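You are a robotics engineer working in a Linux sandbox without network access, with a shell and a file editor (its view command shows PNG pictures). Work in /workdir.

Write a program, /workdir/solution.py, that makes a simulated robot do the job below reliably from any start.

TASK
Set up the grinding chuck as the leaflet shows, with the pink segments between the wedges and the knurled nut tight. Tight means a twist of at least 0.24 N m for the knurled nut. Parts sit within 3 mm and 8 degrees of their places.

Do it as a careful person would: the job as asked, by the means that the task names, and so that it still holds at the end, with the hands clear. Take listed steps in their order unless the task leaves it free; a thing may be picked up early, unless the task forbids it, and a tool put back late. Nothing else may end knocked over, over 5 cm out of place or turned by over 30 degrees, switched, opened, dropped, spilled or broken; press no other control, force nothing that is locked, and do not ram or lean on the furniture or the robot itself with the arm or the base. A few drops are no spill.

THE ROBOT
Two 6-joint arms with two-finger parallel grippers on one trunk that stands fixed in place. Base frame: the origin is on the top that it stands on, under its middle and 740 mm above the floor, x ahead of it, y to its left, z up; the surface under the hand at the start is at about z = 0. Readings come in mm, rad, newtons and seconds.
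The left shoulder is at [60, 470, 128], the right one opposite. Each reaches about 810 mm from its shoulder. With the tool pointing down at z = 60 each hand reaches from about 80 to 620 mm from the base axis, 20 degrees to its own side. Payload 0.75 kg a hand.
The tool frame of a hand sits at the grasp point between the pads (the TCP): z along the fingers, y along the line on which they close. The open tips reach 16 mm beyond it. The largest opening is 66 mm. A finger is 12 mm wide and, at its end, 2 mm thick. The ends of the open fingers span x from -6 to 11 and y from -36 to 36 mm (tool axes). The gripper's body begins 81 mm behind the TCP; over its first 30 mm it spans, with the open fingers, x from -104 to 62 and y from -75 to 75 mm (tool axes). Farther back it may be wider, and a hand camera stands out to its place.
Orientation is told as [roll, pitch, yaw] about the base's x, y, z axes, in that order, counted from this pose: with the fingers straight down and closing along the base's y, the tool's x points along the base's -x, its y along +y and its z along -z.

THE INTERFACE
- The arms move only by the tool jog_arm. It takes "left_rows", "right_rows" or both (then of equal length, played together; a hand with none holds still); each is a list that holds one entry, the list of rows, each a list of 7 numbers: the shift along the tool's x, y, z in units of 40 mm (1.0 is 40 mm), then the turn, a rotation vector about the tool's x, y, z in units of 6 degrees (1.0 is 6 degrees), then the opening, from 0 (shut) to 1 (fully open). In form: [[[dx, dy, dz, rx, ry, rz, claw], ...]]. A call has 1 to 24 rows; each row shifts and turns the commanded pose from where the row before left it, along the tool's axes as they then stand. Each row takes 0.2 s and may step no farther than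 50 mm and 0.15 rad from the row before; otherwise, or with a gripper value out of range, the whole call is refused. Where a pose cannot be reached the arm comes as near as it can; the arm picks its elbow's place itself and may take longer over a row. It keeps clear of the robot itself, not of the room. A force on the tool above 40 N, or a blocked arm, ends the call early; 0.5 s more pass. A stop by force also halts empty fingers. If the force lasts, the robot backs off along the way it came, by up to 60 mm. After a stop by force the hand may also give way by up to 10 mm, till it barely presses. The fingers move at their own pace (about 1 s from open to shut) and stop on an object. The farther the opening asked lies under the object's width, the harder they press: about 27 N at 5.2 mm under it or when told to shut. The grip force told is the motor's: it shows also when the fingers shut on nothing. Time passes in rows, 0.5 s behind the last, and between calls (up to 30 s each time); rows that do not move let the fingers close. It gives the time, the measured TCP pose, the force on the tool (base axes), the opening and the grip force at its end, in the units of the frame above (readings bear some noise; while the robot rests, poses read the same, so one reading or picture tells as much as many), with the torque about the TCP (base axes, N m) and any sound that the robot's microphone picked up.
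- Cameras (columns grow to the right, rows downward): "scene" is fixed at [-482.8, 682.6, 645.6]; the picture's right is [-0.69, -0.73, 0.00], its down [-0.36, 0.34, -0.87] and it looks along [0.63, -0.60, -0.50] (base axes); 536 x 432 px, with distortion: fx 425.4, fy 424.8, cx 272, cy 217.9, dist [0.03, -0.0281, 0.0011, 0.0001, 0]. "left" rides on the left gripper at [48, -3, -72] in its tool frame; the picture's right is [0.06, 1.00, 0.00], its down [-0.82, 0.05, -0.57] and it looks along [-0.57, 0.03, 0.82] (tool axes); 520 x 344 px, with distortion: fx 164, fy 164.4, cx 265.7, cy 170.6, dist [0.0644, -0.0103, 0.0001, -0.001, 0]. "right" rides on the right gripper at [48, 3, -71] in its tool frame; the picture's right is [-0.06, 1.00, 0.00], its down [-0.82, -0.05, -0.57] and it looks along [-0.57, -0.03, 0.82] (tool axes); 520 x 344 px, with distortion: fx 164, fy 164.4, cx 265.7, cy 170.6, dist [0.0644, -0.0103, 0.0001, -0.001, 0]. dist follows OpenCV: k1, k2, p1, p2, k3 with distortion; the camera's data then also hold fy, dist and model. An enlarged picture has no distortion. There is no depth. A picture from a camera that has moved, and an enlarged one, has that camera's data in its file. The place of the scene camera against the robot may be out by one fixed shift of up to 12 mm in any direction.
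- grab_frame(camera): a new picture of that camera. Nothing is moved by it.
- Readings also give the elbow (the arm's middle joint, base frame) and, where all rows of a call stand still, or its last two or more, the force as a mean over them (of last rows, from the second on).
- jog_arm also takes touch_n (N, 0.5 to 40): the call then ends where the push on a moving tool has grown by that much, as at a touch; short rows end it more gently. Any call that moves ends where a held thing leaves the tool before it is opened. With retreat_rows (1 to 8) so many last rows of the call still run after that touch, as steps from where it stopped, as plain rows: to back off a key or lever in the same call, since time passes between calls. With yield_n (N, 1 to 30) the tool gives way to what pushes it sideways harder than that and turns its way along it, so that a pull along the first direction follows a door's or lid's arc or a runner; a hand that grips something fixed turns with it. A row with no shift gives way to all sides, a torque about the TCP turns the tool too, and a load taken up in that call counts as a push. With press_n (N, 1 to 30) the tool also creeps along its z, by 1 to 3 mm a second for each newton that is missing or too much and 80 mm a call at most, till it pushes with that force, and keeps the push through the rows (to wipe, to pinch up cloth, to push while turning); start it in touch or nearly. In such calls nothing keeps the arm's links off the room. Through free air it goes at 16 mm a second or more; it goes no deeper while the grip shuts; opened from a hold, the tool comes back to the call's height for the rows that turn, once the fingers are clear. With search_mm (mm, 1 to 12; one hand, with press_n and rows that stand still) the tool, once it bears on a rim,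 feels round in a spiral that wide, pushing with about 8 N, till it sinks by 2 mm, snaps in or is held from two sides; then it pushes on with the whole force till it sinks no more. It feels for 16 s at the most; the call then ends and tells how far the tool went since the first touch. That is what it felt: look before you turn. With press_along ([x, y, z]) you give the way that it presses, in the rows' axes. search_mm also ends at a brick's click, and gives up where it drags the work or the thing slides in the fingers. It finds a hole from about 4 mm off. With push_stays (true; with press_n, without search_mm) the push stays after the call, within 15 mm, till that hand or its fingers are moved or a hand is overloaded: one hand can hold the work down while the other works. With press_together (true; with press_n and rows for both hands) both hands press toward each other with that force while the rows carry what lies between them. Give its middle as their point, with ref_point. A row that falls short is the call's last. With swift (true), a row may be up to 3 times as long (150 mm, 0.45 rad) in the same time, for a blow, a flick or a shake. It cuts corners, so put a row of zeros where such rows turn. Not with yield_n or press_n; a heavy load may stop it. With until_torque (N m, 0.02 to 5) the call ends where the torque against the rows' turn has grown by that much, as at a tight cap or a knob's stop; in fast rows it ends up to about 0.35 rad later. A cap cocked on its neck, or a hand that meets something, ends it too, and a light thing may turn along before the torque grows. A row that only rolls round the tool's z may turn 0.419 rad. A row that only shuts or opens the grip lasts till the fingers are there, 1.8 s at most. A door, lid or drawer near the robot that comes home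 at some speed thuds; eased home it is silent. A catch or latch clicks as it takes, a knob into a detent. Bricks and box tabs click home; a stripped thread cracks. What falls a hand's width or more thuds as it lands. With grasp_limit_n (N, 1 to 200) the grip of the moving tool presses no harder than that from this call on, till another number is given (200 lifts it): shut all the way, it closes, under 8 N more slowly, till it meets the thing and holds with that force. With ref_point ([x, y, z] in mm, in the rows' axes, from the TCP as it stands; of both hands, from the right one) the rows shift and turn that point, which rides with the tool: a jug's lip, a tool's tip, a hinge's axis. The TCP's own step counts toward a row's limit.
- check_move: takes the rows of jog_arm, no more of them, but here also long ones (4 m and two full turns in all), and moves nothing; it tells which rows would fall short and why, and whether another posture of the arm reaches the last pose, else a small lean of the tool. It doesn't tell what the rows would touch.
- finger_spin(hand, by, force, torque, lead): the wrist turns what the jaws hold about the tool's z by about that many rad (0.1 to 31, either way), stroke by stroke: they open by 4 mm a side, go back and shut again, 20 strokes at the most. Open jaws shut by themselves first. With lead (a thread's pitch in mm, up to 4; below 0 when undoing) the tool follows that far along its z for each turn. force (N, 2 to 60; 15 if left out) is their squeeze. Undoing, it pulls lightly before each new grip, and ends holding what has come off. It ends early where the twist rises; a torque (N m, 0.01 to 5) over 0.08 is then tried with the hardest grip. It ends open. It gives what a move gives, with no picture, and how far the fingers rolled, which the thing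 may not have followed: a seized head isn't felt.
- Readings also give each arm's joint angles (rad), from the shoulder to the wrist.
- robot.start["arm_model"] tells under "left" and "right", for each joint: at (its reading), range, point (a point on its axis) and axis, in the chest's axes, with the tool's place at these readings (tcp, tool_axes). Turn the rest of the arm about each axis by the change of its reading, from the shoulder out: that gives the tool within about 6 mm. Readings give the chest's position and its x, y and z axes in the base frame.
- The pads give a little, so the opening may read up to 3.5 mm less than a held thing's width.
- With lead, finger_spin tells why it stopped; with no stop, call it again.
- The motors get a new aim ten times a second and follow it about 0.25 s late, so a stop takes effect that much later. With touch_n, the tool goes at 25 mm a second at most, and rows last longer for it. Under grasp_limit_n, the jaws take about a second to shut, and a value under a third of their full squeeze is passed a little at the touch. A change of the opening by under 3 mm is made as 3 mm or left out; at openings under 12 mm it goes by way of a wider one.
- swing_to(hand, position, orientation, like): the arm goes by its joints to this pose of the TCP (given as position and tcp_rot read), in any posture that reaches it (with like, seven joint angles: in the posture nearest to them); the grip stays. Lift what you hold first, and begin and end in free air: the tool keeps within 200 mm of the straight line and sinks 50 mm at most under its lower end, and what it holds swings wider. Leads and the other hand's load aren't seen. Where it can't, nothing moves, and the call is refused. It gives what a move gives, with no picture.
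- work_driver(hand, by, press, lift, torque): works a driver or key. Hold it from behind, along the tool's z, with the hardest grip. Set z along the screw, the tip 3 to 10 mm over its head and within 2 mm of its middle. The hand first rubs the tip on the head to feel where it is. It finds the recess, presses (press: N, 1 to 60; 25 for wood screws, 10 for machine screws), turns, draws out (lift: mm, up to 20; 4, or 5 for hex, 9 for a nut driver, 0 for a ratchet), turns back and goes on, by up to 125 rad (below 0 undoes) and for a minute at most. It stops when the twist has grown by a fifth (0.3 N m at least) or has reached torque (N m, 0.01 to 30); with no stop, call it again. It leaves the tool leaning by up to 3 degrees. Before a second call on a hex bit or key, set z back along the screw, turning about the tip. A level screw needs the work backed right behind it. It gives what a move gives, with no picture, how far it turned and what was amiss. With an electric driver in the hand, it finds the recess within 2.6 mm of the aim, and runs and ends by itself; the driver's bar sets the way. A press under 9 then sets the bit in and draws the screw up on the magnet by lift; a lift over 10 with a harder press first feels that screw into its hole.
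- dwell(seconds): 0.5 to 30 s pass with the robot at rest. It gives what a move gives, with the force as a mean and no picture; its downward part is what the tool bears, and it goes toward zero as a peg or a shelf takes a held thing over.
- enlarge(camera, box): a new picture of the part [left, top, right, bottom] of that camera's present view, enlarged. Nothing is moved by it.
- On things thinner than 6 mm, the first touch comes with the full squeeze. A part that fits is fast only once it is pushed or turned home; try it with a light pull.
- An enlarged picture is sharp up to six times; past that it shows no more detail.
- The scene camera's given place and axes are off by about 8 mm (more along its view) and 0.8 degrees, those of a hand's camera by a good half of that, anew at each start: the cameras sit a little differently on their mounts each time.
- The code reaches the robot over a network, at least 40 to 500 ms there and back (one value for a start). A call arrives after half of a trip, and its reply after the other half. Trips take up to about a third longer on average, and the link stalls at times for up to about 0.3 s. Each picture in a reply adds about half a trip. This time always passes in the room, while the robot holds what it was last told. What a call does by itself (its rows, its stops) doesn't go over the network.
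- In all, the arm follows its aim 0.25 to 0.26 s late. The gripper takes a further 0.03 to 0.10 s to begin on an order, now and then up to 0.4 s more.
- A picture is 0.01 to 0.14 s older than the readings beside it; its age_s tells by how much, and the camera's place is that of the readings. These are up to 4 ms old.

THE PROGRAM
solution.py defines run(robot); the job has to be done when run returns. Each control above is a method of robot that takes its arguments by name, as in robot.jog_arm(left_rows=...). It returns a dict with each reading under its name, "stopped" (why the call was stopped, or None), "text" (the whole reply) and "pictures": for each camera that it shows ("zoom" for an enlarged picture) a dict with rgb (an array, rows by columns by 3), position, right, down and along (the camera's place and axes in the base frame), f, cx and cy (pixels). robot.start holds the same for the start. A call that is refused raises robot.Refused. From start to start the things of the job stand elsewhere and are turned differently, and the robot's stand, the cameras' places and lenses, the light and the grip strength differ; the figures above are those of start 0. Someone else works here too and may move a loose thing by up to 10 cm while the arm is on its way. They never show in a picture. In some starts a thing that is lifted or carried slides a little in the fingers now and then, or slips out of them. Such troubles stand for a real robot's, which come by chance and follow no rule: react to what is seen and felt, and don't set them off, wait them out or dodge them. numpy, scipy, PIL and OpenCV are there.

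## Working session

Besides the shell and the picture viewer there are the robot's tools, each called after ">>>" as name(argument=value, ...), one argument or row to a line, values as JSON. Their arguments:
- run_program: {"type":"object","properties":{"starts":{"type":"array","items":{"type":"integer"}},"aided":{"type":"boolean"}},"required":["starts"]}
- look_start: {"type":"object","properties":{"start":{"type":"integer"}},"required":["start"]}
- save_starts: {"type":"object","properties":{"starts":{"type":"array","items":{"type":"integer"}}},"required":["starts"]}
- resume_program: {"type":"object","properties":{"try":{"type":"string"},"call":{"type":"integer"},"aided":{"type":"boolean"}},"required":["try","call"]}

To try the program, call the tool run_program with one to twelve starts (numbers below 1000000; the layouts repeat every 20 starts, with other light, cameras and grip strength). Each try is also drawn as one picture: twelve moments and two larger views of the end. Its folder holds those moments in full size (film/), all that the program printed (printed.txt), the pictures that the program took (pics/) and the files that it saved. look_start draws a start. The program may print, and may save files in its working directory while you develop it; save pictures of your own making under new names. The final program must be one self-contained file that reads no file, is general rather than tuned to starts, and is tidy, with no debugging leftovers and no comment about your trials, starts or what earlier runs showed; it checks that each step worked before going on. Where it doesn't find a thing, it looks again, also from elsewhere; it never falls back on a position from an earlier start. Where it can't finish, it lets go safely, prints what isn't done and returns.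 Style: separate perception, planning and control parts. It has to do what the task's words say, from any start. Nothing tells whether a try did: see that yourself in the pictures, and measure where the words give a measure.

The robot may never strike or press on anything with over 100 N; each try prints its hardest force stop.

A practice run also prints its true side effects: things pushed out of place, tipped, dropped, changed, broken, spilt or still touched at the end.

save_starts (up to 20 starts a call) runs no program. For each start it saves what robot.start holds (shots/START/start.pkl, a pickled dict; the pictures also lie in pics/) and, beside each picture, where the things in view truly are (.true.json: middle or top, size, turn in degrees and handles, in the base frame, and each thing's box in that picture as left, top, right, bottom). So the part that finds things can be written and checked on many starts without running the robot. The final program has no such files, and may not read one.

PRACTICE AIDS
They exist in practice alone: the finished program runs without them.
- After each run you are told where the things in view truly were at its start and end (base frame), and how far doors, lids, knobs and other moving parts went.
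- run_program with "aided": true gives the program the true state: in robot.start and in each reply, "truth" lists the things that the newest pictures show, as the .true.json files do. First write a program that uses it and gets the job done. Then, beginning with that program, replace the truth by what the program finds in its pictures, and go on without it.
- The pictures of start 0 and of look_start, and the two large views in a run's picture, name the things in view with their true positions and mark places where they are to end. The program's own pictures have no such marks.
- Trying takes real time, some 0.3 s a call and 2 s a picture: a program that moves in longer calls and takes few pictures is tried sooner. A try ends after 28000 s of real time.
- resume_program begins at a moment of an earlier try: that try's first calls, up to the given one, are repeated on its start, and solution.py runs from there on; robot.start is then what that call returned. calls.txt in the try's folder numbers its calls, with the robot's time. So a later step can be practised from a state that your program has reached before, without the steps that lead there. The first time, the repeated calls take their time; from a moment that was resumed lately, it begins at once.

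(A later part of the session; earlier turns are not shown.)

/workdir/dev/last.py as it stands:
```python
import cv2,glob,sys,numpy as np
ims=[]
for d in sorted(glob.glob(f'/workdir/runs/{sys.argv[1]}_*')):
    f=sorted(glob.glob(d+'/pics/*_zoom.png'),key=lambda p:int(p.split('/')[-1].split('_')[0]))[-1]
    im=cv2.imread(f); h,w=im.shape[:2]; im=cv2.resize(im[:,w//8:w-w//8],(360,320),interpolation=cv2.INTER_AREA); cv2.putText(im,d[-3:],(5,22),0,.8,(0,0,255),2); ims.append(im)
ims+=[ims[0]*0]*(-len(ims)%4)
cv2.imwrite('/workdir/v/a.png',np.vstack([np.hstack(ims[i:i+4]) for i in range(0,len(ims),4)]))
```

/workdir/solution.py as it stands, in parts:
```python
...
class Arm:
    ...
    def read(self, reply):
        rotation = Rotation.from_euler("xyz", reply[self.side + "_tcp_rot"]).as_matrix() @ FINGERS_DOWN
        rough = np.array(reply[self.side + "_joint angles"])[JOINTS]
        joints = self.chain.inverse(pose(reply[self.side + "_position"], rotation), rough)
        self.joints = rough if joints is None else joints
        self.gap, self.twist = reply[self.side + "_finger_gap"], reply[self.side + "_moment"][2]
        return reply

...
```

>>> run_program(
  starts=[71009,71130,71251,71372,71493,71614,71735,71856,71977,72098],
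)

```text
start 71009: the program ran to its end; ended at 923 s after 713 calls; force stops 0; side effects: none; picture: runs/058_start71009/film.png
truly, at the start (base frame, mm): steel wedge middle [60.0, -152.0, 11.0], turned 92.0 degrees; grinding segment middle [4.0, 124.0, 32.0], turned 27.0 degrees; steel wedge middle [22.0, -202.0, 11.0], turned 6.0 degrees; grinding segment middle [18.0, 222.0, 32.0], turned 8.0 degrees; steel wedge middle [174.0, -337.0, 11.0], turned -3.0 degrees; grinding segment middle [21.0, 325.0, 32.0], turned -1.0 degrees; steel wedge middle [138.0, -156.0, 11.0], turned -48.0 degrees; grinding segment middle [61.0, 124.0, 32.0], turned -37.0 degrees; steel wedge middle [115.0, -208.0, 11.0], turned 14.0 degrees; grinding segment middle [174.0, 120.0, 32.0], turned -3.0 degrees; steel wedge middle [178.0, -242.0, 11.0], turned -43.0 degrees; grinding segment middle [148.0, 332.0, 32.0], turned -24.0 degrees; star clamp middle [274.0, 323.0, 8.0], turned -31.0 degrees; thick washer middle [-12.0, -88.0, 4.0], turned -165.0 degrees; knurled nut middle [217.0, -132.0, 8.0], turned -125.0 degrees; leaflet middle [372.0, -10.0, 133.0], turned -92.0 degrees
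truly, at the end (base frame, mm): steel wedge middle [113.0, 29.0, 25.0], turned 149.0 degrees; grinding segment middle [105.0, -1.0, 46.0], turned -180.0 degrees; steel wedge middle [113.0, -30.0, 25.0], turned -150.0 degrees; grinding segment middle [194.0, 53.0, 46.0], turned 60.0 degrees; steel wedge middle [165.0, 60.0, 25.0], turned 89.0 degrees; grinding segment middle [195.0, -52.0, 46.0], turned -60.0 degrees; steel wedge middle [217.0, -30.0, 25.0], turned -30.0 degrees; grinding segment middle [135.0, -52.0, 46.0], turned -120.0 degrees; steel wedge middle [165.0, -60.0, 25.0], turned -90.0 degrees; grinding segment middle [135.0, 51.0, 46.0], turned 120.0 degrees; steel wedge middle [217.0, 30.0, 25.0], turned 30.0 degrees; grinding segment middle [225.0, 0.0, 46.0], turned 1.0 degrees; star clamp middle [164.0, 1.0, 44.0], turned -90.0 degrees; thick washer middle [165.0, -1.0, 56.0], turned 12.0 degrees; knurled nut middle [165.0, 0.0, 67.0], turned -10.0 degrees; leaflet middle [372.0, -10.0, 133.0], turned -92.0 degrees
The nut is tight; it took 0.38 N m.

start 71130: the program ran to its end; ended at 909 s after 733 calls; force stops 0; side effects: none; picture: runs/058_start71130/film.png
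truly, at the start (base frame, mm): steel wedge middle [46.0, -115.0, 11.0], turned 137.0 degrees; grinding segment middle [51.0, 91.0, 32.0], turned -179.0 degrees; steel wedge middle [53.0, -202.0, 11.0], turned 139.0 degrees; grinding segment middle [0.0, 148.0, 32.0], turned -2.0 degrees; steel wedge middle [-2.0, -229.0, 11.0], turned -80.0 degrees; grinding segment middle [48.0, 236.0, 32.0], turned -17.0 degrees; steel wedge middle [204.0, -218.0, 11.0], turned 22.0 degrees; grinding segment middle [101.0, 80.0, 32.0], turned -16.0 degrees; steel wedge middle [67.0, -267.0, 11.0], turned 86.0 degrees; grinding segment middle [159.0, 94.0, 32.0], turned -7.0 degrees; steel wedge middle [228.0, -381.0, 11.0], turned -13.0 degrees; grinding segment middle [-4.0, 222.0, 32.0], turned 18.0 degrees; star clamp middle [203.0, 232.0, 8.0], turned -81.0 degrees; thick washer middle [221.0, -164.0, 4.0], turned -99.0 degrees; knurled nut middle [172.0, -278.0, 8.0], turned -83.0 degrees; leaflet middle [369.0, -131.0, 133.0], turned -87.0 degrees
truly, at the end (base frame, mm): steel wedge middle [113.0, -80.0, 25.0], turned -151.0 degrees; grinding segment middle [135.0, -103.0, 46.0], turned -119.0 degrees; steel wedge middle [113.0, -20.0, 25.0], turned 150.0 degrees; grinding segment middle [135.0, 2.0, 46.0], turned 120.0 degrees; steel wedge middle [217.0, -80.0, 25.0], turned -31.0 degrees; grinding segment middle [195.0, 1.0, 46.0], turned 60.0 degrees; steel wedge middle [165.0, -110.0, 25.0], turned -90.0 degrees; grinding segment middle [195.0, -103.0, 46.0], turned -60.0 degrees; steel wedge middle [165.0, 9.0, 25.0], turned 90.0 degrees; grinding segment middle [106.0, -51.0, 46.0], turned 180.0 degrees; steel wedge middle [216.0, -20.0, 25.0], turned 29.0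 degrees; grinding segment middle [225.0, -50.0, 46.0], turned 0.0 degrees; star clamp middle [165.0, -50.0, 44.0], turned -90.0 degrees; thick washer middle [165.0, -49.0, 56.0], turned -102.0 degrees; knurled nut middle [165.0, -50.0, 67.0], turned 17.0 degrees; leaflet middle [369.0, -131.0, 133.0], turned -87.0 degrees
The nut is tight; it took 0.39 N m.

start 71251: the program ran to its end; ended at 913 s after 738 calls; force stops 0; side effects: none; picture: runs/058_start71251/film.png
truly, at the start (base frame, mm): steel wedge middle [27.0, -133.0, 11.0], turned 3.0 degrees; grinding segment middle [23.0, 87.0, 32.0], turned -20.0 degrees; steel wedge middle [7.0, -245.0, 11.0], turned 142.0 degrees; grinding segment middle [176.0, 186.0, 32.0], turned -66.0 degrees; steel wedge middle [-12.0, -160.0, 11.0], turned 8.0 degrees; grinding segment middle [41.0, 343.0, 32.0], turned -24.0 degrees; steel wedge middle [77.0, -153.0, 11.0], turned 22.0 degrees; grinding segment middle [97.0, 174.0, 32.0], turned -4.0 degrees; steel wedge middle [260.0, -235.0, 11.0], turned -40.0 degrees; grinding segment middle [35.0, 174.0, 32.0], turned 5.0 degrees; steel wedge middle [99.0, -238.0, 11.0], turned 12.0 degrees; grinding segment middle [14.0, 261.0, 32.0], turned 40.0 degrees; star clamp middle [257.0, 308.0, 8.0], turned -14.0 degrees; thick washer middle [155.0, 136.0, 4.0], turned 113.0 degrees; knurled nut middle [208.0, -200.0, 8.0], turned 12.0 degrees; leaflet middle [394.0, 0.0, 133.0], turned -90.0 degrees
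truly, at the end (base frame, mm): steel wedge middle [217.0, -30.0, 25.0], turned -31.0 degrees; grinding segment middle [194.0, -52.0, 46.0], turned -60.0 degrees; steel wedge middle [113.0, 30.0, 25.0], turned 149.0 degrees; grinding segment middle [105.0, 0.0, 46.0], turned 180.0 degrees; steel wedge middle [217.0, 30.0, 25.0], turned 30.0 degrees; grinding segment middle [224.0, 0.0, 46.0], turned 0.0 degrees; steel wedge middle [165.0, 60.0, 25.0], turned 89.0 degrees; grinding segment middle [135.0, 52.0, 46.0], turned 120.0 degrees; steel wedge middle [165.0, -60.0, 25.0], turned -90.0 degrees; grinding segment middle [135.0, -52.0, 46.0], turned -120.0 degrees; steel wedge middle [113.0, -30.0, 25.0], turned -149.0 degrees; grinding segment middle [194.0, 52.0, 46.0], turned 60.0 degrees; star clamp middle [164.0, 1.0, 44.0], turned -30.0 degrees; knurled nut middle [165.0, 0.0, 67.0], turned 125.0 degrees; punch case middle [25.0, -695.0, 9.0], turned -2.0 degrees; chuck body middle [165.0, 0.0, 34.0], turned -90.0 degrees
The nut is tight; it took 0.38 N m.

start 71372: the program ran to its end; ended at 1105 s after 752 calls; force stops 0; side effects: none; picture: runs/058_start71372/film.png
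truly, at the start (base frame, mm): steel wedge middle [175.0, -148.0, 11.0], turned -44.0 degrees; grinding segment middle [8.0, 149.0, 32.0], turned -4.0 degrees; steel wedge middle [33.0, -190.0, 11.0], turned 21.0 degrees; grinding segment middle [25.0, 244.0, 32.0], turned 4.0 degrees; steel wedge middle [55.0, -321.0, 11.0], turned -17.0 degrees; grinding segment middle [9.0, 333.0, 32.0], turned 10.0 degrees; steel wedge middle [168.0, -205.0, 11.0], turned 21.0 degrees; grinding segment middle [167.0, 145.0, 32.0], turned -6.0 degrees; steel wedge middle [234.0, -263.0, 11.0], turned -8.0 degrees; grinding segment middle [81.0, 200.0, 32.0], turned 42.0 degrees; steel wedge middle [228.0, -316.0, 11.0], turned 8.0 degrees; grinding segment middle [170.0, 230.0, 32.0], turned 104.0 degrees; star clamp middle [245.0, 367.0, 8.0], turned 128.0 degrees; knurled nut middle [218.0, -211.0, 8.0], turned 170.0 degrees; leaflet middle [373.0, -105.0, 133.0], turned -87.0 degrees
truly, at the end (base frame, mm): steel wedge middle [216.0, -31.0, 25.0], turned -30.0 degrees; grinding segment middle [135.0, 51.0, 46.0], turned 120.0 degrees; steel wedge middle [165.0, -61.0, 25.0], turned -90.0 degrees; grinding segment middle [195.0, 50.0, 46.0], turned 60.0 degrees; steel wedge middle [165.0, 59.0, 25.0], turned 90.0 degrees; grinding segment middle [225.0, -2.0, 46.0], turned -1.0 degrees; steel wedge middle [113.0, -30.0, 25.0], turned -150.0 degrees; grinding segment middle [135.0, -53.0, 46.0], turned -120.0 degrees; steel wedge middle [217.0, 29.0, 25.0], turned 30.0 degrees; grinding segment middle [195.0, -53.0, 46.0], turned -60.0 degrees; steel wedge middle [113.0, 29.0, 25.0], turned 150.0 degrees; grinding segment middle [105.0, -1.0, 46.0], turned -180.0 degrees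; star clamp middle [165.0, -1.0, 44.0], turned 89.0 degrees; knurled nut middle [165.0, -1.0, 67.0], turned -90.0 degrees; leaflet middle [373.0, -105.0, 133.0], turned -87.0 degrees; chuck body middle [165.0, -1.0, 34.0], turned -90.0 degrees
Trying again: the right arm stopped in row 7 (right hand): the held thing left the tool.
Trying again: the steel wedge is not where it was.
The nut is tight; it took 0.38 N m.

start 71493: the program ran to its end; ended at 992 s after 741 calls; force stops 0; side effects: none; picture: runs/058_start71493/film.png
truly, at the start (base frame, mm): steel wedge middle [17.0, -103.0, 11.0], turned 1.0 degrees; grinding segment middle [150.0, 240.0, 32.0], turned -1.0 degrees; steel wedge middle [205.0, -204.0, 11.0], turned 0.0 degrees; grinding segment middle [149.0, 173.0, 32.0], turned -32.0 degrees; steel wedge middle [24.0, -237.0, 11.0], turned 25.0 degrees; grinding segment middle [-1.0, 202.0, 32.0], turned 93.0 degrees; steel wedge middle [104.0, -140.0, 11.0], turned -105.0 degrees; grinding segment middle [208.0, 184.0, 32.0], turned -3.0 degrees; steel wedge middle [194.0, -263.0, 11.0], turned -15.0 degrees; grinding segment middle [103.0, 260.0, 32.0], turned 13.0 degrees; steel wedge middle [144.0, -251.0, 11.0], turned 49.0 degrees; grinding segment middle [5.0, 301.0, 32.0], turned -58.0 degrees; star clamp middle [316.0, 330.0, 8.0], turned 75.0 degrees; thick washer middle [269.0, -271.0, 4.0], turned 65.0 degrees; knurled nut middle [228.0, -148.0, 8.0], turned -64.0 degrees
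truly, at the end (base frame, mm): steel wedge middle [217.0, -31.0, 25.0], turned -30.0 degrees; grinding segment middle [225.0, -1.0, 46.0], turned 0.0 degrees; steel wedge middle [217.0, 30.0, 25.0], turned 30.0 degrees; grinding segment middle [194.0, 51.0, 46.0], turned 60.0 degrees; steel wedge middle [165.0, 59.0, 25.0], turned 90.0 degrees; grinding segment middle [106.0, 0.0, 46.0], turned -180.0 degrees; steel wedge middle [113.0, 30.0, 25.0], turned 151.0 degrees; grinding segment middle [135.0, -51.0, 46.0], turned -120.0 degrees; steel wedge middle [165.0, -60.0, 25.0], turned -90.0 degrees; grinding segment middle [195.0, -52.0, 46.0], turned -59.0 degrees; steel wedge middle [113.0, -30.0, 25.0], turned -149.0 degrees; grinding segment middle [135.0, 52.0, 46.0], turned 120.0 degrees; star clamp middle [164.0, 0.0, 44.0], turned 30.0 degrees; thick washer middle [165.0, 0.0, 56.0], turned 63.0 degrees; knurled nut middle [165.0, 0.0, 67.0], turned 18.0 degrees; punch case middle [25.0, -695.0, 9.0], turned -2.0 degrees
The nut is tight; it took 0.39 N m.

start 71614: the program ran to its end; ended at 882 s after 725 calls; force stops 0; side effects: none; picture: runs/058_start71614/film.png
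truly, at the start (base frame, mm): steel wedge middle [22.0, -106.0, 11.0], turned 27.0 degrees; steel wedge middle [172.0, -209.0, 11.0], turned -1.0 degrees; grinding segment middle [20.0, 244.0, 32.0], turned 12.0 degrees; steel wedge middle [58.0, -254.0, 11.0], turned 19.0 degrees; grinding segment middle [155.0, 237.0, 32.0], turned 5.0 degrees; steel wedge middle [112.0, -124.0, 11.0], turned -125.0 degrees; grinding segment middle [206.0, 182.0, 32.0], turned -109.0 degrees; steel wedge middle [168.0, -124.0, 11.0], turned -28.0 degrees; grinding segment middle [25.0, 179.0, 32.0], turned -24.0 degrees; steel wedge middle [130.0, -297.0, 11.0], turned -19.0 degrees; grinding segment middle [158.0, 332.0, 32.0], turned -8.0 degrees; star clamp middle [270.0, 332.0, 8.0], turned 113.0 degrees; thick washer middle [276.0, -318.0, 4.0], turned -20.0 degrees; knurled nut middle [228.0, -242.0, 8.0], turned -75.0 degrees
truly, at the end (base frame, mm): steel wedge middle [217.0, -30.0, 25.0], turned -30.0 degrees; grinding segment middle [225.0, 0.0, 46.0], turned 0.0 degrees; steel wedge middle [165.0, -60.0, 25.0], turned -91.0 degrees; grinding segment middle [195.0, 51.0, 46.0], turned 60.0 degrees; steel wedge middle [165.0, 60.0, 25.0], turned 90.0 degrees; grinding segment middle [135.0, -51.0, 46.0], turned -120.0 degrees; steel wedge middle [114.0, 30.0, 25.0], turned 150.0 degrees; grinding segment middle [105.0, -1.0, 46.0], turned 180.0 degrees; steel wedge middle [113.0, -30.0, 25.0], turned -150.0 degrees; grinding segment middle [135.0, 52.0, 46.0], turned 120.0 degrees; steel wedge middle [217.0, 29.0, 25.0], turned 30.0 degrees; grinding segment middle [195.0, -52.0, 46.0], turned -60.0 degrees; star clamp middle [165.0, 0.0, 44.0], turned 29.0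 degrees; knurled nut middle [165.0, 0.0, 67.0], turned 34.0 degrees; leaflet middle [385.0, -12.0, 133.0], turned -94.0 degrees; chuck body middle [165.0, 0.0, 34.0], turned -90.0 degrees
The nut is tight; it took 0.37 N m.

start 71735: the program ran to its end; ended at 1075 s after 753 calls; force stops 0; side effects: none; picture: runs/058_start71735/film.png
truly, at the start (base frame, mm): steel wedge middle [164.0, -112.0, 11.0], turned 137.0 degrees; grinding segment middle [5.0, 159.0, 32.0], turned -8.0 degrees; steel wedge middle [67.0, -179.0, 11.0], turned 30.0 degrees; grinding segment middle [0.0, 96.0, 32.0], turned 3.0 degrees; steel wedge middle [10.0, -260.0, 11.0], turned 33.0 degrees; grinding segment middle [-9.0, 317.0, 32.0], turned 4.0 degrees; steel wedge middle [107.0, -126.0, 11.0], turned 13.0 degrees; grinding segment middle [145.0, 214.0, 32.0], turned -4.0 degrees; steel wedge middle [240.0, -193.0, 11.0], turned 27.0 degrees; grinding segment middle [138.0, 148.0, 32.0], turned 31.0 degrees; steel wedge middle [170.0, -183.0, 11.0], turned -32.0 degrees; grinding segment middle [83.0, 238.0, 32.0], turned 40.0 degrees; star clamp middle [236.0, 293.0, 8.0], turned 92.0 degrees; thick washer middle [41.0, -68.0, 4.0], turned -14.0 degrees; knurled nut middle [264.0, -290.0, 8.0], turned -62.0 degrees; leaflet middle [384.0, -20.0, 133.0], turned -92.0 degrees
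truly, at the end (base frame, mm): steel wedge middle [113.0, 30.0, 25.0], turned 149.0 degrees; grinding segment middle [136.0, 50.0, 46.0], turned 120.0 degrees; steel wedge middle [217.0, 30.0, 25.0], turned 30.0 degrees; grinding segment middle [225.0, -1.0, 46.0], turned -1.0 degrees; steel wedge middle [165.0, -59.0, 25.0], turned -90.0 degrees; grinding segment middle [194.0, -52.0, 46.0], turned -60.0 degrees; steel wedge middle [165.0, 60.0, 25.0], turned 90.0 degrees; grinding segment middle [134.0, -51.0, 46.0], turned -120.0 degrees; steel wedge middle [217.0, -30.0, 25.0], turned -30.0 degrees; grinding segment middle [195.0, 51.0, 46.0], turned 60.0 degrees; steel wedge middle [113.0, -30.0, 25.0], turned -150.0 degrees; grinding segment middle [105.0, 0.0, 46.0], turned -180.0 degrees; star clamp middle [165.0, -1.0, 44.0], turned 30.0 degrees; thick washer middle [165.0, 0.0, 56.0], turned -17.0 degrees; knurled nut middle [165.0, 0.0, 67.0], turned 18.0 degrees; leaflet middle [384.0, -20.0, 133.0], turned -92.0 degrees
The nut is tight; it took 0.37 N m.

start 71856: the program ran to its end; ended at 1109 s after 748 calls; force stops 0; side effects: none; picture: runs/058_start71856/film.png
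truly, at the start (base frame, mm): steel wedge middle [21.0, -192.0, 11.0], turned 19.0 degrees; grinding segment middle [136.0, 237.0, 32.0], turned 9.0 degrees; steel wedge middle [188.0, -199.0, 11.0], turned -18.0 degrees; grinding segment middle [-4.0, 159.0, 32.0], turned -40.0 degrees; steel wedge middle [86.0, -267.0, 11.0], turned 15.0 degrees; grinding segment middle [10.0, 225.0, 32.0], turned 12.0 degrees; steel wedge middle [185.0, -133.0, 11.0], turned 34.0 degrees; grinding segment middle [194.0, 199.0, 32.0], turned -112.0 degrees; steel wedge middle [119.0, -196.0, 11.0], turned 18.0 degrees; grinding segment middle [135.0, 153.0, 32.0], turned -8.0 degrees; steel wedge middle [74.0, -205.0, 11.0], turned 161.0 degrees; grinding segment middle [60.0, 311.0, 32.0], turned 21.0 degrees; star clamp middle [246.0, 368.0, 8.0], turned -59.0 degrees; thick washer middle [195.0, -321.0, 4.0], turned -59.0 degrees; knurled nut middle [181.0, -269.0, 8.0], turned -80.0 degrees; chuck body middle [165.0, 0.0, 34.0], turned -90.0 degrees
truly, at the end (base frame, mm): steel wedge middle [165.0, -60.0, 25.0], turned -90.0 degrees; grinding segment middle [135.0, 51.0, 46.0], turned 120.0 degrees; steel wedge middle [165.0, 60.0, 25.0], turned 90.0 degrees; grinding segment middle [225.0, 0.0, 46.0], turned 0.0 degrees; steel wedge middle [217.0, -30.0, 25.0], turned -30.0 degrees; grinding segment middle [194.0, -51.0, 46.0], turned -60.0 degrees; steel wedge middle [113.0, 30.0, 25.0], turned 150.0 degrees; grinding segment middle [106.0, 1.0, 46.0], turned 180.0 degrees; steel wedge middle [217.0, 30.0, 25.0], turned 30.0 degrees; grinding segment middle [194.0, 51.0, 46.0], turned 60.0 degrees; steel wedge middle [113.0, -30.0, 25.0], turned -150.0 degrees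; grinding segment middle [135.0, -52.0, 46.0], turned -120.0 degrees; star clamp middle [164.0, 0.0, 44.0], turned -90.0 degrees; knurled nut middle [165.0, 0.0, 67.0], turned 30.0 degrees; leaflet middle [390.0, -71.0, 133.0], turned -88.0 degrees; punch case middle [25.0, -695.0, 9.0], turned -2.0 degrees
The nut is tight; it took 0.35 N m.

start 71977: the program ran to its end; ended at 958 s after 788 calls; force stops 0; side effects: none; picture: runs/058_start71977/film.png
truly, at the start (base frame, mm): steel wedge middle [52.0, -82.0, 11.0], turned -37.0 degrees; grinding segment middle [14.0, 82.0, 32.0], turned -10.0 degrees; steel wedge middle [189.0, -259.0, 11.0], turned -25.0 degrees; grinding segment middle [24.0, 172.0, 32.0], turned 21.0 degrees; steel wedge middle [45.0, -297.0, 11.0], turned -178.0 degrees; grinding segment middle [35.0, 254.0, 32.0], turned -25.0 degrees; steel wedge middle [220.0, -141.0, 11.0], turned -78.0 degrees; grinding segment middle [97.0, 124.0, 32.0], turned -23.0 degrees; steel wedge middle [80.0, -211.0, 11.0], turned -11.0 degrees; grinding segment middle [98.0, 200.0, 32.0], turned 3.0 degrees; steel wedge middle [33.0, -207.0, 11.0], turned -5.0 degrees; grinding segment middle [23.0, 328.0, 32.0], turned -8.0 degrees; star clamp middle [201.0, 213.0, 8.0], turned -92.0 degrees; thick washer middle [310.0, -286.0, 4.0], turned -127.0 degrees; knurled nut middle [245.0, -260.0, 8.0], turned -86.0 degrees; leaflet middle [390.0, 18.0, 133.0], turned -89.0 degrees
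truly, at the end (base frame, mm): steel wedge middle [217.0, -30.0, 25.0], turned -30.0 degrees; grinding segment middle [225.0, -1.0, 46.0], turned -1.0 degrees; steel wedge middle [165.0, 60.0, 25.0], turned 90.0 degrees; grinding segment middle [106.0, 0.0, 46.0], turned 180.0 degrees; steel wedge middle [114.0, 30.0, 25.0], turned 150.0 degrees; grinding segment middle [195.0, 51.0, 46.0], turned 60.0 degrees; steel wedge middle [113.0, -30.0, 25.0], turned -149.0 degrees; grinding segment middle [136.0, -50.0, 46.0], turned -120.0 degrees; steel wedge middle [165.0, -60.0, 25.0], turned -90.0 degrees; grinding segment middle [136.0, 51.0, 46.0], turned 120.0 degrees; steel wedge middle [217.0, 30.0, 25.0], turned 29.0 degrees; grinding segment middle [195.0, -52.0, 46.0], turned -60.0 degrees; star clamp middle [165.0, -1.0, 44.0], turned -90.0 degrees; knurled nut middle [165.0, 0.0, 67.0], turned 24.0 degrees; leaflet middle [390.0, 18.0, 133.0], turned -89.0 degrees; chuck body middle [165.0, 0.0, 34.0], turned -90.0 degrees
Trying again: the steel wedge has turned too far in the fingers.
The nut is tight; it took 0.39 N m.

start 72098: the program ran to its end; ended at 1054 s after 747 calls; force stops 0; side effects: none; picture: runs/058_start72098/film.png
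truly, at the start (base frame, mm): steel wedge middle [37.0, -118.0, 11.0], turned 26.0 degrees; grinding segment middle [14.0, 114.0, 32.0], turned -109.0 degrees; steel wedge middle [44.0, -232.0, 11.0], turned 14.0 degrees; grinding segment middle [44.0, 180.0, 32.0], turned -25.0 degrees; steel wedge middle [3.0, -204.0, 11.0], turned 1.0 degrees; grinding segment middle [-9.0, 195.0, 32.0], turned -27.0 degrees; steel wedge middle [177.0, -169.0, 11.0], turned 19.0 degrees; grinding segment middle [143.0, 130.0, 32.0], turned 3.0 degrees; steel wedge middle [229.0, -150.0, 11.0], turned -125.0 degrees; grinding segment middle [204.0, 134.0, 32.0], turned -18.0 degrees; steel wedge middle [143.0, -310.0, 11.0], turned -60.0 degrees; grinding segment middle [1.0, 259.0, 32.0], turned -21.0 degrees; star clamp middle [198.0, 247.0, 8.0], turned 0.0 degrees; thick washer middle [205.0, -246.0, 4.0], turned 168.0 degrees; knurled nut middle [262.0, -242.0, 8.0], turned -69.0 degrees; leaflet middle [387.0, 30.0, 133.0], turned -88.0 degrees
truly, at the end (base frame, mm): steel wedge middle [217.0, 30.0, 25.0], turned 30.0 degrees; grinding segment middle [105.0, 0.0, 46.0], turned 180.0 degrees; steel wedge middle [165.0, 60.0, 25.0], turned 90.0 degrees; grinding segment middle [195.0, 51.0, 46.0], turned 60.0 degrees; steel wedge middle [165.0, -60.0, 25.0], turned -90.0 degrees; grinding segment middle [135.0, 52.0, 46.0], turned 120.0 degrees; steel wedge middle [113.0, 30.0, 25.0], turned 150.0 degrees; grinding segment middle [195.0, -52.0, 46.0], turned -60.0 degrees; steel wedge middle [113.0, -30.0, 25.0], turned -150.0 degrees; grinding segment middle [225.0, -1.0, 46.0], turned 0.0 degrees; steel wedge middle [217.0, -30.0, 25.0], turned -30.0 degrees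; grinding segment middle [136.0, -52.0, 46.0], turned -120.0 degrees; star clamp middle [165.0, 0.0, 44.0], turned -31.0 degrees; knurled nut middle [165.0, 0.0, 67.0], turned 19.0 degrees; leaflet middle [387.0, 30.0, 133.0], turned -88.0 degrees; chuck body middle [165.0, 0.0, 34.0], turned -90.0 degrees
The nut is tight; it took 0.36 N m.
```

>>> run_program(
  starts=[82219,82340,82461,82582,82703,82824,82945,83066,83187,83308],
)

```text
start 82219: the program ran to its end; ended at 1138 s after 698 calls; force stops 0; side effects: none; picture: runs/059_start82219/film.png
truly, at the start (base frame, mm): steel wedge middle [47.0, -170.0, 11.0], turned -43.0 degrees; grinding segment middle [148.0, 143.0, 32.0], turned -11.0 degrees; steel wedge middle [-13.0, -125.0, 11.0], turned 7.0 degrees; grinding segment middle [-3.0, 241.0, 32.0], turned -37.0 degrees; steel wedge middle [-2.0, -293.0, 11.0], turned 39.0 degrees; grinding segment middle [27.0, 314.0, 32.0], turned -12.0 degrees; steel wedge middle [47.0, -108.0, 11.0], turned 26.0 degrees; grinding segment middle [-4.0, 90.0, 32.0], turned -27.0 degrees; steel wedge middle [181.0, -260.0, 11.0], turned 144.0 degrees; grinding segment middle [95.0, 191.0, 32.0], turned 14.0 degrees; steel wedge middle [201.0, -331.0, 11.0], turned -4.0 degrees; grinding segment middle [159.0, 223.0, 32.0], turned 2.0 degrees; star clamp middle [226.0, 365.0, 8.0], turned 79.0 degrees; thick washer middle [187.0, -203.0, 4.0], turned 145.0 degrees; knurled nut middle [198.0, -136.0, 8.0], turned -146.0 degrees; leaflet middle [377.0, -21.0, 133.0], turned -89.0 degrees
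truly, at the end (base frame, mm): steel wedge middle [113.0, 30.0, 25.0], turned 150.0 degrees; grinding segment middle [105.0, 0.0, 46.0], turned -180.0 degrees; steel wedge middle [217.0, -29.0, 25.0], turned -30.0 degrees; grinding segment middle [195.0, -52.0, 46.0], turned -60.0 degrees; steel wedge middle [165.0, -60.0, 25.0], turned -90.0 degrees; grinding segment middle [135.0, -51.0, 46.0], turned -120.0 degrees; steel wedge middle [217.0, 30.0, 25.0], turned 30.0 degrees; grinding segment middle [225.0, 1.0, 46.0], turned 0.0 degrees; steel wedge middle [113.0, -30.0, 25.0], turned -149.0 degrees; grinding segment middle [135.0, 52.0, 46.0], turned 120.0 degrees; steel wedge middle [165.0, 60.0, 25.0], turned 90.0 degrees; grinding segment middle [194.0, 51.0, 46.0], turned 60.0 degrees; star clamp middle [164.0, 0.0, 44.0], turned 30.0 degrees; knurled nut middle [165.0, 0.0, 67.0], turned -40.0 degrees; leaflet middle [377.0, -21.0, 133.0], turned -89.0 degrees; chuck body middle [165.0, 0.0, 34.0], turned -90.0 degrees
The nut is tight; it took 0.38 N m.

start 82340: the program ran to its end; ended at 950 s after 776 calls; force stops 0; side effects: none; picture: runs/059_start82340/film.png
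truly, at the start (base frame, mm): steel wedge middle [3.0, -108.0, 11.0], turned 8.0 degrees; grinding segment middle [169.0, 212.0, 32.0], turned -5.0 degrees; steel wedge middle [0.0, -244.0, 11.0], turned 33.0 degrees; grinding segment middle [171.0, 145.0, 32.0], turned 30.0 degrees; steel wedge middle [62.0, -207.0, 11.0], turned 2.0 degrees; grinding segment middle [14.0, 334.0, 32.0], turned -24.0 degrees; steel wedge middle [138.0, -119.0, 11.0], turned -20.0 degrees; grinding segment middle [75.0, 155.0, 32.0], turned 63.0 degrees; steel wedge middle [12.0, -163.0, 11.0], turned 6.0 degrees; steel wedge middle [52.0, -283.0, 11.0], turned -43.0 degrees; grinding segment middle [75.0, 259.0, 32.0], turned 155.0 degrees; star clamp middle [279.0, 314.0, 8.0], turned -19.0 degrees; thick washer middle [210.0, -120.0, 4.0], turned 77.0 degrees; knurled nut middle [201.0, -247.0, 8.0], turned -118.0 degrees
truly, at the end (base frame, mm): steel wedge middle [216.0, -30.0, 25.0], turned -30.0 degrees; grinding segment middle [195.0, -53.0, 46.0], turned -60.0 degrees; steel wedge middle [113.0, 30.0, 25.0], turned 150.0 degrees; grinding segment middle [135.0, 51.0, 46.0], turned 120.0 degrees; steel wedge middle [113.0, -30.0, 25.0], turned -150.0 degrees; grinding segment middle [225.0, -1.0, 46.0], turned 0.0 degrees; steel wedge middle [165.0, 60.0, 25.0], turned 90.0 degrees; grinding segment middle [195.0, 52.0, 46.0], turned 60.0 degrees; steel wedge middle [165.0, -60.0, 25.0], turned -90.0 degrees; grinding segment middle [136.0, -52.0, 46.0], turned -120.0 degrees; steel wedge middle [217.0, 30.0, 25.0], turned 29.0 degrees; grinding segment middle [106.0, 0.0, 46.0], turned 180.0 degrees; star clamp middle [164.0, 0.0, 44.0], turned -90.0 degrees; knurled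 nut middle [165.0, 0.0, 67.0], turned -4.0 degrees; leaflet middle [375.0, -31.0, 133.0], turned -92.0 degrees; chuck body middle [165.0, 0.0, 34.0], turned -90.0 degrees
Trying again: the steel wedge is not where it was.
The nut is tight; it took 0.35 N m.

start 82461: the program ran to its end; ended at 995 s after 766 calls; force stops 0; side effects: none; picture: runs/059_start82461/film.png
truly, at the start (base frame, mm): grinding segment middle [160.0, 134.0, 32.0], turned 19.0 degrees; steel wedge middle [187.0, -215.0, 11.0], turned -12.0 degrees; grinding segment middle [45.0, 116.0, 32.0], turned 2.0 degrees; steel wedge middle [45.0, -332.0, 11.0], turned 36.0 degrees; grinding segment middle [33.0, 320.0, 32.0], turned -68.0 degrees; steel wedge middle [192.0, -164.0, 11.0], turned 142.0 degrees; grinding segment middle [105.0, 179.0, 32.0], turned -23.0 degrees; steel wedge middle [196.0, -271.0, 11.0], turned 13.0 degrees; grinding segment middle [43.0, 262.0, 32.0], turned 115.0 degrees; steel wedge middle [204.0, -338.0, 11.0], turned 19.0 degrees; grinding segment middle [110.0, 344.0, 32.0], turned -117.0 degrees; star clamp middle [247.0, 347.0, 8.0], turned -14.0 degrees; thick washer middle [256.0, -141.0, 4.0], turned 59.0 degrees; knurled nut middle [292.0, -280.0, 8.0], turned -110.0 degrees
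truly, at the end (base frame, mm): steel wedge middle [216.0, 30.0, 25.0], turned 31.0 degrees; grinding segment middle [135.0, 51.0, 46.0], turned 121.0 degrees; steel wedge middle [165.0, 60.0, 25.0], turned 90.0 degrees; grinding segment middle [195.0, 51.0, 46.0], turned 60.0 degrees; steel wedge middle [217.0, -30.0, 25.0], turned -30.0 degrees; grinding segment middle [195.0, -51.0, 46.0], turned -60.0 degrees; steel wedge middle [113.0, 30.0, 25.0], turned 150.0 degrees; grinding segment middle [135.0, -51.0, 46.0], turned -120.0 degrees; steel wedge middle [165.0, -60.0, 25.0], turned -90.0 degrees; grinding segment middle [105.0, 0.0, 46.0], turned 180.0 degrees; steel wedge middle [113.0, -30.0, 25.0], turned -149.0 degrees; grinding segment middle [224.0, 0.0, 46.0], turned 0.0 degrees; star clamp middle [164.0, 0.0, 44.0], turned -30.0 degrees; knurled nut middle [165.0, 0.0, 67.0], turned -35.0 degrees; punch case middle [25.0, -695.0, 9.0], turned -2.0 degrees; chuck body middle [165.0, 0.0, 34.0], turned -90.0 degrees
Trying again: the left arm stopped in row 5 (left hand): the held thing left the tool.
The nut is tight; it took 0.38 N m.

start 82582: the program ran to its end; ended at 842 s after 691 calls; force stops 0; side effects: none; picture: runs/059_start82582/film.png
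truly, at the start (base frame, mm): steel wedge middle [31.0, -162.0, 11.0], turned -7.0 degrees; grinding segment middle [27.0, 138.0, 32.0], turned 28.0 degrees; steel wedge middle [82.0, -206.0, 11.0], turned -16.0 degrees; grinding segment middle [23.0, 206.0, 32.0], turned -9.0 degrees; steel wedge middle [86.0, -261.0, 11.0], turned 3.0 degrees; grinding segment middle [48.0, 339.0, 32.0], turned -15.0 degrees; steel wedge middle [203.0, -129.0, 11.0], turned -22.0 degrees; grinding segment middle [215.0, 147.0, 32.0], turned -35.0 degrees; steel wedge middle [130.0, -230.0, 11.0], turned -33.0 degrees; grinding segment middle [161.0, 191.0, 32.0], turned -20.0 degrees; steel wedge middle [112.0, -318.0, 11.0], turned -27.0 degrees; grinding segment middle [139.0, 259.0, 32.0], turned -82.0 degrees; star clamp middle [257.0, 308.0, 8.0], turned 161.0 degrees; thick washer middle [139.0, -129.0, 4.0], turned -36.0 degrees; knurled nut middle [213.0, -241.0, 8.0], turned -69.0 degrees
truly, at the end (base frame, mm): steel wedge middle [165.0, 60.0, 25.0], turned 90.0 degrees; grinding segment middle [194.0, -51.0, 46.0], turned -60.0 degrees; steel wedge middle [217.0, -30.0, 25.0], turned -30.0 degrees; grinding segment middle [136.0, 52.0, 46.0], turned 120.0 degrees; steel wedge middle [165.0, -60.0, 25.0], turned -90.0 degrees; grinding segment middle [225.0, -1.0, 46.0], turned -1.0 degrees; steel wedge middle [113.0, -30.0, 25.0], turned -150.0 degrees; grinding segment middle [136.0, -52.0, 46.0], turned -120.0 degrees; steel wedge middle [217.0, 30.0, 25.0], turned 30.0 degrees; grinding segment middle [194.0, 52.0, 46.0], turned 60.0 degrees; steel wedge middle [114.0, 30.0, 25.0], turned 150.0 degrees; grinding segment middle [105.0, 1.0, 46.0], turned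 180.0 degrees; star clamp middle [165.0, -1.0, 44.0], turned 90.0 degrees; knurled nut middle [165.0, 0.0, 67.0], turned 36.0 degrees; leaflet middle [376.0, -49.0, 133.0], turned -87.0 degrees; chuck body middle [165.0, 0.0, 34.0], turned -90.0 degrees
Trying again: the hand would meet the robot at the pink segment.
The nut is tight; it took 0.39 N m.

start 82703: the program ran to its end; ended at 1097 s after 799 calls; force stops 0; side effects: none; picture: runs/059_start82703/film.png
truly, at the start (base frame, mm): steel wedge middle [55.0, -144.0, 11.0], turned -160.0 degrees; grinding segment middle [170.0, 174.0, 32.0], turned 32.0 degrees; steel wedge middle [75.0, -236.0, 11.0], turned 115.0 degrees; grinding segment middle [9.0, 208.0, 32.0], turned 23.0 degrees; steel wedge middle [21.0, -283.0, 11.0], turned 5.0 degrees; grinding segment middle [134.0, 349.0, 32.0], turned -32.0 degrees; steel wedge middle [139.0, -169.0, 11.0], turned 35.0 degrees; grinding segment middle [18.0, 104.0, 32.0], turned -41.0 degrees; steel wedge middle [198.0, -276.0, 11.0], turned -1.0 degrees; grinding segment middle [104.0, 181.0, 32.0], turned -8.0 degrees; steel wedge middle [200.0, -325.0, 11.0], turned 2.0 degrees; grinding segment middle [-11.0, 282.0, 32.0], turned -20.0 degrees; star clamp middle [309.0, 345.0, 8.0], turned 99.0 degrees; thick washer middle [-12.0, -88.0, 4.0], turned 11.0 degrees; knurled nut middle [222.0, -189.0, 8.0], turned -87.0 degrees; leaflet middle [372.0, 2.0, 133.0], turned -90.0 degrees
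truly, at the end (base frame, mm): steel wedge middle [217.0, 30.0, 25.0], turned 30.0 degrees; grinding segment middle [135.0, 52.0, 46.0], turned 120.0 degrees; steel wedge middle [113.0, -29.0, 25.0], turned -150.0 degrees; grinding segment middle [195.0, 52.0, 46.0], turned 60.0 degrees; steel wedge middle [165.0, -60.0, 25.0], turned -90.0 degrees; grinding segment middle [224.0, 1.0, 46.0], turned 0.0 degrees; steel wedge middle [113.0, 30.0, 25.0], turned 150.0 degrees; grinding segment middle [105.0, 0.0, 46.0], turned -180.0 degrees; steel wedge middle [165.0, 60.0, 25.0], turned 90.0 degrees; grinding segment middle [195.0, -52.0, 46.0], turned -60.0 degrees; steel wedge middle [217.0, -30.0, 25.0], turned -30.0 degrees; grinding segment middle [136.0, -50.0, 46.0], turned -120.0 degrees; star clamp middle [165.0, 1.0, 44.0], turned 30.0 degrees; knurled nut middle [165.0, 0.0, 67.0], turned 15.0 degrees; leaflet middle [372.0, 2.0, 133.0], turned -90.0 degrees; chuck body middle [165.0, 0.0, 34.0], turned -90.0 degrees
Trying again: the steel wedge is not where it was.
The nut is tight; it took 0.38 N m.

start 82824: the program ran to its end; ended at 857 s after 707 calls; force stops 0; side effects: none; picture: runs/059_start82824/film.png
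truly, at the start (base frame, mm): steel wedge middle [165.0, -215.0, 11.0], turned 0.0 degrees; grinding segment middle [41.0, 147.0, 32.0], turned 115.0 degrees; steel wedge middle [63.0, -181.0, 11.0], turned -2.0 degrees; grinding segment middle [11.0, 257.0, 32.0], turned -3.0 degrees; steel wedge middle [-1.0, -192.0, 11.0], turned 35.0 degrees; grinding segment middle [67.0, 331.0, 10.0], turned 135.0 degrees; steel wedge middle [226.0, -190.0, 11.0], turned -21.0 degrees; grinding segment middle [164.0, 218.0, 32.0], turned -26.0 degrees; steel wedge middle [124.0, -231.0, 11.0], turned -20.0 degrees; grinding segment middle [77.0, 242.0, 32.0], turned -35.0 degrees; steel wedge middle [31.0, -291.0, 11.0], turned -129.0 degrees; grinding segment middle [138.0, 305.0, 32.0], turned -9.0 degrees; star clamp middle [245.0, 376.0, 8.0], turned -103.0 degrees; thick washer middle [133.0, 143.0, 4.0], turned 27.0 degrees; knurled nut middle [226.0, -276.0, 8.0], turned -2.0 degrees
truly, at the end (base frame, mm): steel wedge middle [113.0, 30.0, 25.0], turned 150.0 degrees; grinding segment middle [105.0, 1.0, 46.0], turned 180.0 degrees; steel wedge middle [165.0, -60.0, 25.0], turned -90.0 degrees; grinding segment middle [135.0, -52.0, 46.0], turned -120.0 degrees; steel wedge middle [165.0, 60.0, 25.0], turned 90.0 degrees; grinding segment middle [224.0, -1.0, 46.0], turned 0.0 degrees; steel wedge middle [217.0, -30.0, 25.0], turned -30.0 degrees; grinding segment middle [195.0, 52.0, 46.0], turned 60.0 degrees; steel wedge middle [217.0, 29.0, 25.0], turned 30.0 degrees; grinding segment middle [195.0, -52.0, 46.0], turned -60.0 degrees; steel wedge middle [113.0, -30.0, 25.0], turned -150.0 degrees; grinding segment middle [135.0, 52.0, 46.0], turned 120.0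 degrees; star clamp middle [165.0, 0.0, 44.0], turned -149.0 degrees; knurled nut middle [165.0, 0.0, 67.0], turned 32.0 degrees; leaflet middle [363.0, -74.0, 133.0], turned -90.0 degrees; chuck body middle [165.0, 0.0, 34.0], turned -90.0 degrees
The nut is tight; it took 0.37 N m.

start 82945: the program ran to its end; ended at 1076 s after 684 calls; force stops 0; side effects: none; picture: runs/059_start82945/film.png
truly, at the start (base frame, mm): grinding segment middle [-3.0, 112.0, 32.0], turned 26.0 degrees; steel wedge middle [61.0, -210.0, 11.0], turned 19.0 degrees; grinding segment middle [167.0, 268.0, 32.0], turned 11.0 degrees; steel wedge middle [-23.0, -192.0, 11.0], turned -2.0 degrees; grinding segment middle [-3.0, 227.0, 32.0], turned -20.0 degrees; steel wedge middle [154.0, -112.0, 11.0], turned -15.0 degrees; grinding segment middle [81.0, 122.0, 32.0], turned -46.0 degrees; steel wedge middle [122.0, -222.0, 11.0], turned -14.0 degrees; grinding segment middle [76.0, 237.0, 32.0], turned -84.0 degrees; steel wedge middle [152.0, -341.0, 11.0], turned -6.0 degrees; grinding segment middle [17.0, 292.0, 32.0], turned -157.0 degrees; star clamp middle [295.0, 320.0, 8.0], turned 116.0 degrees; knurled nut middle [213.0, -241.0, 8.0], turned -71.0 degrees; leaflet middle [378.0, -114.0, 133.0], turned -87.0 degrees
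truly, at the end (base frame, mm): steel wedge middle [165.0, -60.0, 25.0], turned -91.0 degrees; grinding segment middle [195.0, 51.0, 46.0], turned 60.0 degrees; steel wedge middle [217.0, -30.0, 25.0], turned -30.0 degrees; grinding segment middle [195.0, -53.0, 46.0], turned -60.0 degrees; steel wedge middle [216.0, 30.0, 25.0], turned 30.0 degrees; grinding segment middle [135.0, 52.0, 46.0], turned 120.0 degrees; steel wedge middle [113.0, -30.0, 25.0], turned -151.0 degrees; grinding segment middle [225.0, 0.0, 46.0], turned 0.0 degrees; steel wedge middle [165.0, 60.0, 25.0], turned 90.0 degrees; grinding segment middle [136.0, -51.0, 46.0], turned -120.0 degrees; steel wedge middle [113.0, 30.0, 25.0], turned 149.0 degrees; grinding segment middle [105.0, -1.0, 46.0], turned 180.0 degrees; star clamp middle [165.0, 1.0, 44.0], turned 90.0 degrees; knurled nut middle [165.0, 0.0, 67.0], turned 38.0 degrees; leaflet middle [378.0, -114.0, 133.0], turned -87.0 degrees; punch case middle [25.0, -695.0, 9.0], turned -2.0 degrees
Trying again: the steel wedge is not where it was.
The nut is tight; it took 0.37 N m.

start 83066: the program ran to its end; ended at 1093 s after 793 calls; force stops 0; side effects: none; picture: runs/059_start83066/film.png
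truly, at the start (base frame, mm): steel wedge middle [27.0, -79.0, 11.0], turned 97.0 degrees; grinding segment middle [32.0, 132.0, 32.0], turned 20.0 degrees; steel wedge middle [6.0, -164.0, 11.0], turned 62.0 degrees; grinding segment middle [30.0, 243.0, 32.0], turned -19.0 degrees; steel wedge middle [-8.0, -291.0, 11.0], turned 32.0 degrees; grinding segment middle [2.0, 308.0, 32.0], turned 18.0 degrees; steel wedge middle [74.0, -144.0, 11.0], turned 20.0 degrees; grinding segment middle [91.0, 127.0, 32.0], turned -22.0 degrees; steel wedge middle [141.0, -231.0, 11.0], turned 121.0 degrees; grinding segment middle [150.0, 137.0, 32.0], turned -25.0 degrees; steel wedge middle [131.0, -287.0, 11.0], turned 3.0 degrees; grinding segment middle [74.0, 201.0, 32.0], turned -4.0 degrees; star clamp middle [200.0, 263.0, 8.0], turned 72.0 degrees; thick washer middle [370.0, -266.0, 4.0], turned -14.0 degrees; knurled nut middle [243.0, -222.0, 8.0], turned -105.0 degrees
truly, at the end (base frame, mm): steel wedge middle [217.0, 29.0, 25.0], turned 30.0 degrees; grinding segment middle [195.0, -53.0, 46.0], turned -60.0 degrees; steel wedge middle [113.0, 30.0, 25.0], turned 150.0 degrees; grinding segment middle [136.0, 52.0, 46.0], turned 120.0 degrees; steel wedge middle [165.0, -60.0, 25.0], turned -90.0 degrees; grinding segment middle [225.0, -1.0, 46.0], turned -1.0 degrees; steel wedge middle [165.0, 60.0, 25.0], turned 90.0 degrees; grinding segment middle [196.0, 51.0, 46.0], turned 60.0 degrees; steel wedge middle [113.0, -30.0, 25.0], turned -150.0 degrees; grinding segment middle [105.0, -1.0, 46.0], turned -180.0 degrees; steel wedge middle [217.0, -31.0, 25.0], turned -30.0 degrees; grinding segment middle [135.0, -52.0, 46.0], turned -120.0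 degrees; star clamp middle [165.0, 0.0, 44.0], turned 29.0 degrees; knurled nut middle [165.0, 0.0, 67.0], turned 6.0 degrees; leaflet middle [391.0, 17.0, 133.0], turned -91.0 degrees; chuck body middle [165.0, 0.0, 34.0], turned -90.0 degrees
The nut is tight; it took 0.36 N m.

start 83187: the program ran to its end; ended at 1137 s after 804 calls; force stops 0; side effects: none; picture: runs/059_start83187/film.png
truly, at the start (base frame, mm): steel wedge middle [41.0, -89.0, 11.0], turned 85.0 degrees; grinding segment middle [20.0, 120.0, 32.0], turned -12.0 degrees; steel wedge middle [80.0, -159.0, 11.0], turned 17.0 degrees; grinding segment middle [148.0, 140.0, 32.0], turned 1.0 degrees; steel wedge middle [48.0, -288.0, 11.0], turned -14.0 degrees; grinding segment middle [22.0, 289.0, 32.0], turned 21.0 degrees; steel wedge middle [157.0, -167.0, 11.0], turned 46.0 degrees; grinding segment middle [96.0, 131.0, 32.0], turned -16.0 degrees; steel wedge middle [89.0, -228.0, 11.0], turned -11.0 degrees; grinding segment middle [212.0, 184.0, 32.0], turned -32.0 degrees; steel wedge middle [222.0, -223.0, 11.0], turned -45.0 degrees; grinding segment middle [4.0, 226.0, 32.0], turned -10.0 degrees; star clamp middle [224.0, 327.0, 8.0], turned 45.0 degrees; thick washer middle [-9.0, -227.0, 4.0], turned 22.0 degrees; knurled nut middle [187.0, -281.0, 8.0], turned 141.0 degrees; leaflet middle [371.0, -43.0, 133.0], turned -91.0 degrees
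truly, at the end (base frame, mm): steel wedge middle [217.0, -30.0, 25.0], turned -30.0 degrees; grinding segment middle [225.0, -1.0, 46.0], turned -1.0 degrees; steel wedge middle [165.0, 59.0, 25.0], turned 90.0 degrees; grinding segment middle [195.0, -52.0, 46.0], turned -60.0 degrees; steel wedge middle [165.0, -60.0, 25.0], turned -90.0 degrees; grinding segment middle [135.0, -52.0, 46.0], turned -120.0 degrees; steel wedge middle [113.0, 30.0, 25.0], turned 150.0 degrees; grinding segment middle [195.0, 52.0, 46.0], turned 60.0 degrees; steel wedge middle [113.0, -30.0, 25.0], turned -151.0 degrees; grinding segment middle [105.0, -1.0, 46.0], turned 180.0 degrees; steel wedge middle [217.0, 30.0, 25.0], turned 29.0 degrees; grinding segment middle [136.0, 52.0, 46.0], turned 120.0 degrees; star clamp middle [165.0, -1.0, 44.0], turned -30.0 degrees; knurled nut middle [165.0, 0.0, 67.0], turned -107.0 degrees; leaflet middle [371.0, -43.0, 133.0], turned -91.0 degrees; chuck body middle [165.0, 0.0, 34.0], turned -90.0 degrees
Trying again: the left arm stopped in row 5 (left hand): the held thing left the tool.
The nut is tight; it took 0.35 N m.

start 83308: the program ran to its end; ended at 1109 s after 801 calls; force stops 0; side effects: none; picture: runs/059_start83308/film.png
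truly, at the start (base frame, mm): steel wedge middle [38.0, -181.0, 11.0], turned 157.0 degrees; grinding segment middle [-10.0, 97.0, 32.0], turned -165.0 degrees; steel wedge middle [71.0, -249.0, 11.0], turned -9.0 degrees; grinding segment middle [146.0, 113.0, 32.0], turned -4.0 degrees; steel wedge middle [189.0, -350.0, 11.0], turned -17.0 degrees; grinding segment middle [36.0, 171.0, 32.0], turned 21.0 degrees; steel wedge middle [95.0, -178.0, 11.0], turned -15.0 degrees; grinding segment middle [64.0, 95.0, 32.0], turned -36.0 degrees; steel wedge middle [236.0, -181.0, 11.0], turned -14.0 degrees; grinding segment middle [191.0, 85.0, 32.0], turned 7.0 degrees; steel wedge middle [65.0, -315.0, 11.0], turned 26.0 degrees; grinding segment middle [136.0, 233.0, 32.0], turned 0.0 degrees; star clamp middle [228.0, 302.0, 8.0], turned -95.0 degrees; thick washer middle [129.0, -338.0, 4.0], turned -64.0 degrees; knurled nut middle [184.0, -247.0, 8.0], turned -73.0 degrees; leaflet middle [372.0, -67.0, 133.0], turned -88.0 degrees
truly, at the end (base frame, mm): steel wedge middle [113.0, -20.0, 25.0], turned 150.0 degrees; grinding segment middle [223.0, -50.0, 46.0], turned 0.0 degrees; steel wedge middle [217.0, -80.0, 25.0], turned -30.0 degrees; grinding segment middle [196.0, -102.0, 46.0], turned -60.0 degrees; steel wedge middle [113.0, -80.0, 25.0], turned -150.0 degrees; grinding segment middle [194.0, 1.0, 46.0], turned 60.0 degrees; steel wedge middle [217.0, -20.0, 25.0], turned 29.0 degrees; grinding segment middle [107.0, -50.0, 46.0], turned -180.0 degrees; steel wedge middle [165.0, 9.0, 25.0], turned 90.0 degrees; grinding segment middle [135.0, -102.0, 46.0], turned -120.0 degrees; steel wedge middle [165.0, -110.0, 25.0], turned -90.0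 degrees; grinding segment middle [136.0, 0.0, 46.0], turned 121.0 degrees; star clamp middle [165.0, -50.0, 44.0], turned -90.0 degrees; knurled nut middle [165.0, -50.0, 67.0], turned 40.0 degrees; leaflet middle [372.0, -67.0, 133.0], turned -88.0 degrees; chuck body middle [165.0, -50.0, 34.0], turned -90.0 degrees
Trying again: the right arm stopped in row 12 (right hand): the held thing left the tool.
Trying again: the star clamp is not where it was.
The nut is tight; it took 0.42 N m.
```

```bash
cd /workdir && python3 - <<'E'
import ast,re,collections
s=open('solution.py').read(); t=ast.parse(s)
words=collections.Counter(re.findall(r'[A-Za-z_]\w*',s))
defs=[n.name for n in ast.walk(t) if isinstance(n,(ast.FunctionDef,ast.ClassDef))]+[x.id for n in t.body if isinstance(n,ast.Assign) for tg in n.targets for x in ast.walk(tg) if isinstance(x,ast.Name)]
print('unused:',[d for d in defs if words[d]<2 and not d.startswith('__')])
print('imports:',[(a.name,words[(a.asname or a.name)]) for n in t.body if isinstance(n,(ast.Import,ast.ImportFrom)) for a in n.names])
for f in ast.walk(t):
    if isinstance(f,ast.FunctionDef):
        st={x.id for x in ast.walk(f) if isinstance(x,ast.Name) and isinstance(x.ctx,ast.Store)}|{a.arg for a in f.args.args}
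        ld={x.id for x in ast.walk(f) if isinstance(x,ast.Name) and isinstance(x.ctx,ast.Load)}
        if st-ld-{'_','self'}: print(f.name,st-ld-{'_','self'})
print(re.findall(r'.*(?:open\(|truth|pickle|json|TODO|debug|trial).*',s))
print(max(map(len,s.splitlines())), len(s.splitlines()))
E
python3 dev/last.py 058; cp v/a.png v/b.png; python3 dev/last.py 059; python3 -c "
import cv2,numpy as np
a,b=(cv2.imread(f'/workdir/v/{x}.png') for x in 'ba'); cv2.imwrite('/workdir/v/c.png',cv2.resize(np.hstack([a,b]),None,fx=.6,fy=.6,interpolation=cv2.INTER_AREA))"
```

```text
unused: []
imports: [('contextlib', 9), ('itertools', 9), ('re', 2), ('cv2', 28), ('numpy', 342), ('gaussian_filter1d', 2), ('ConvexHull', 2), ('Rotation', 5)]
facing {'eye'}
[]
140 2165
```

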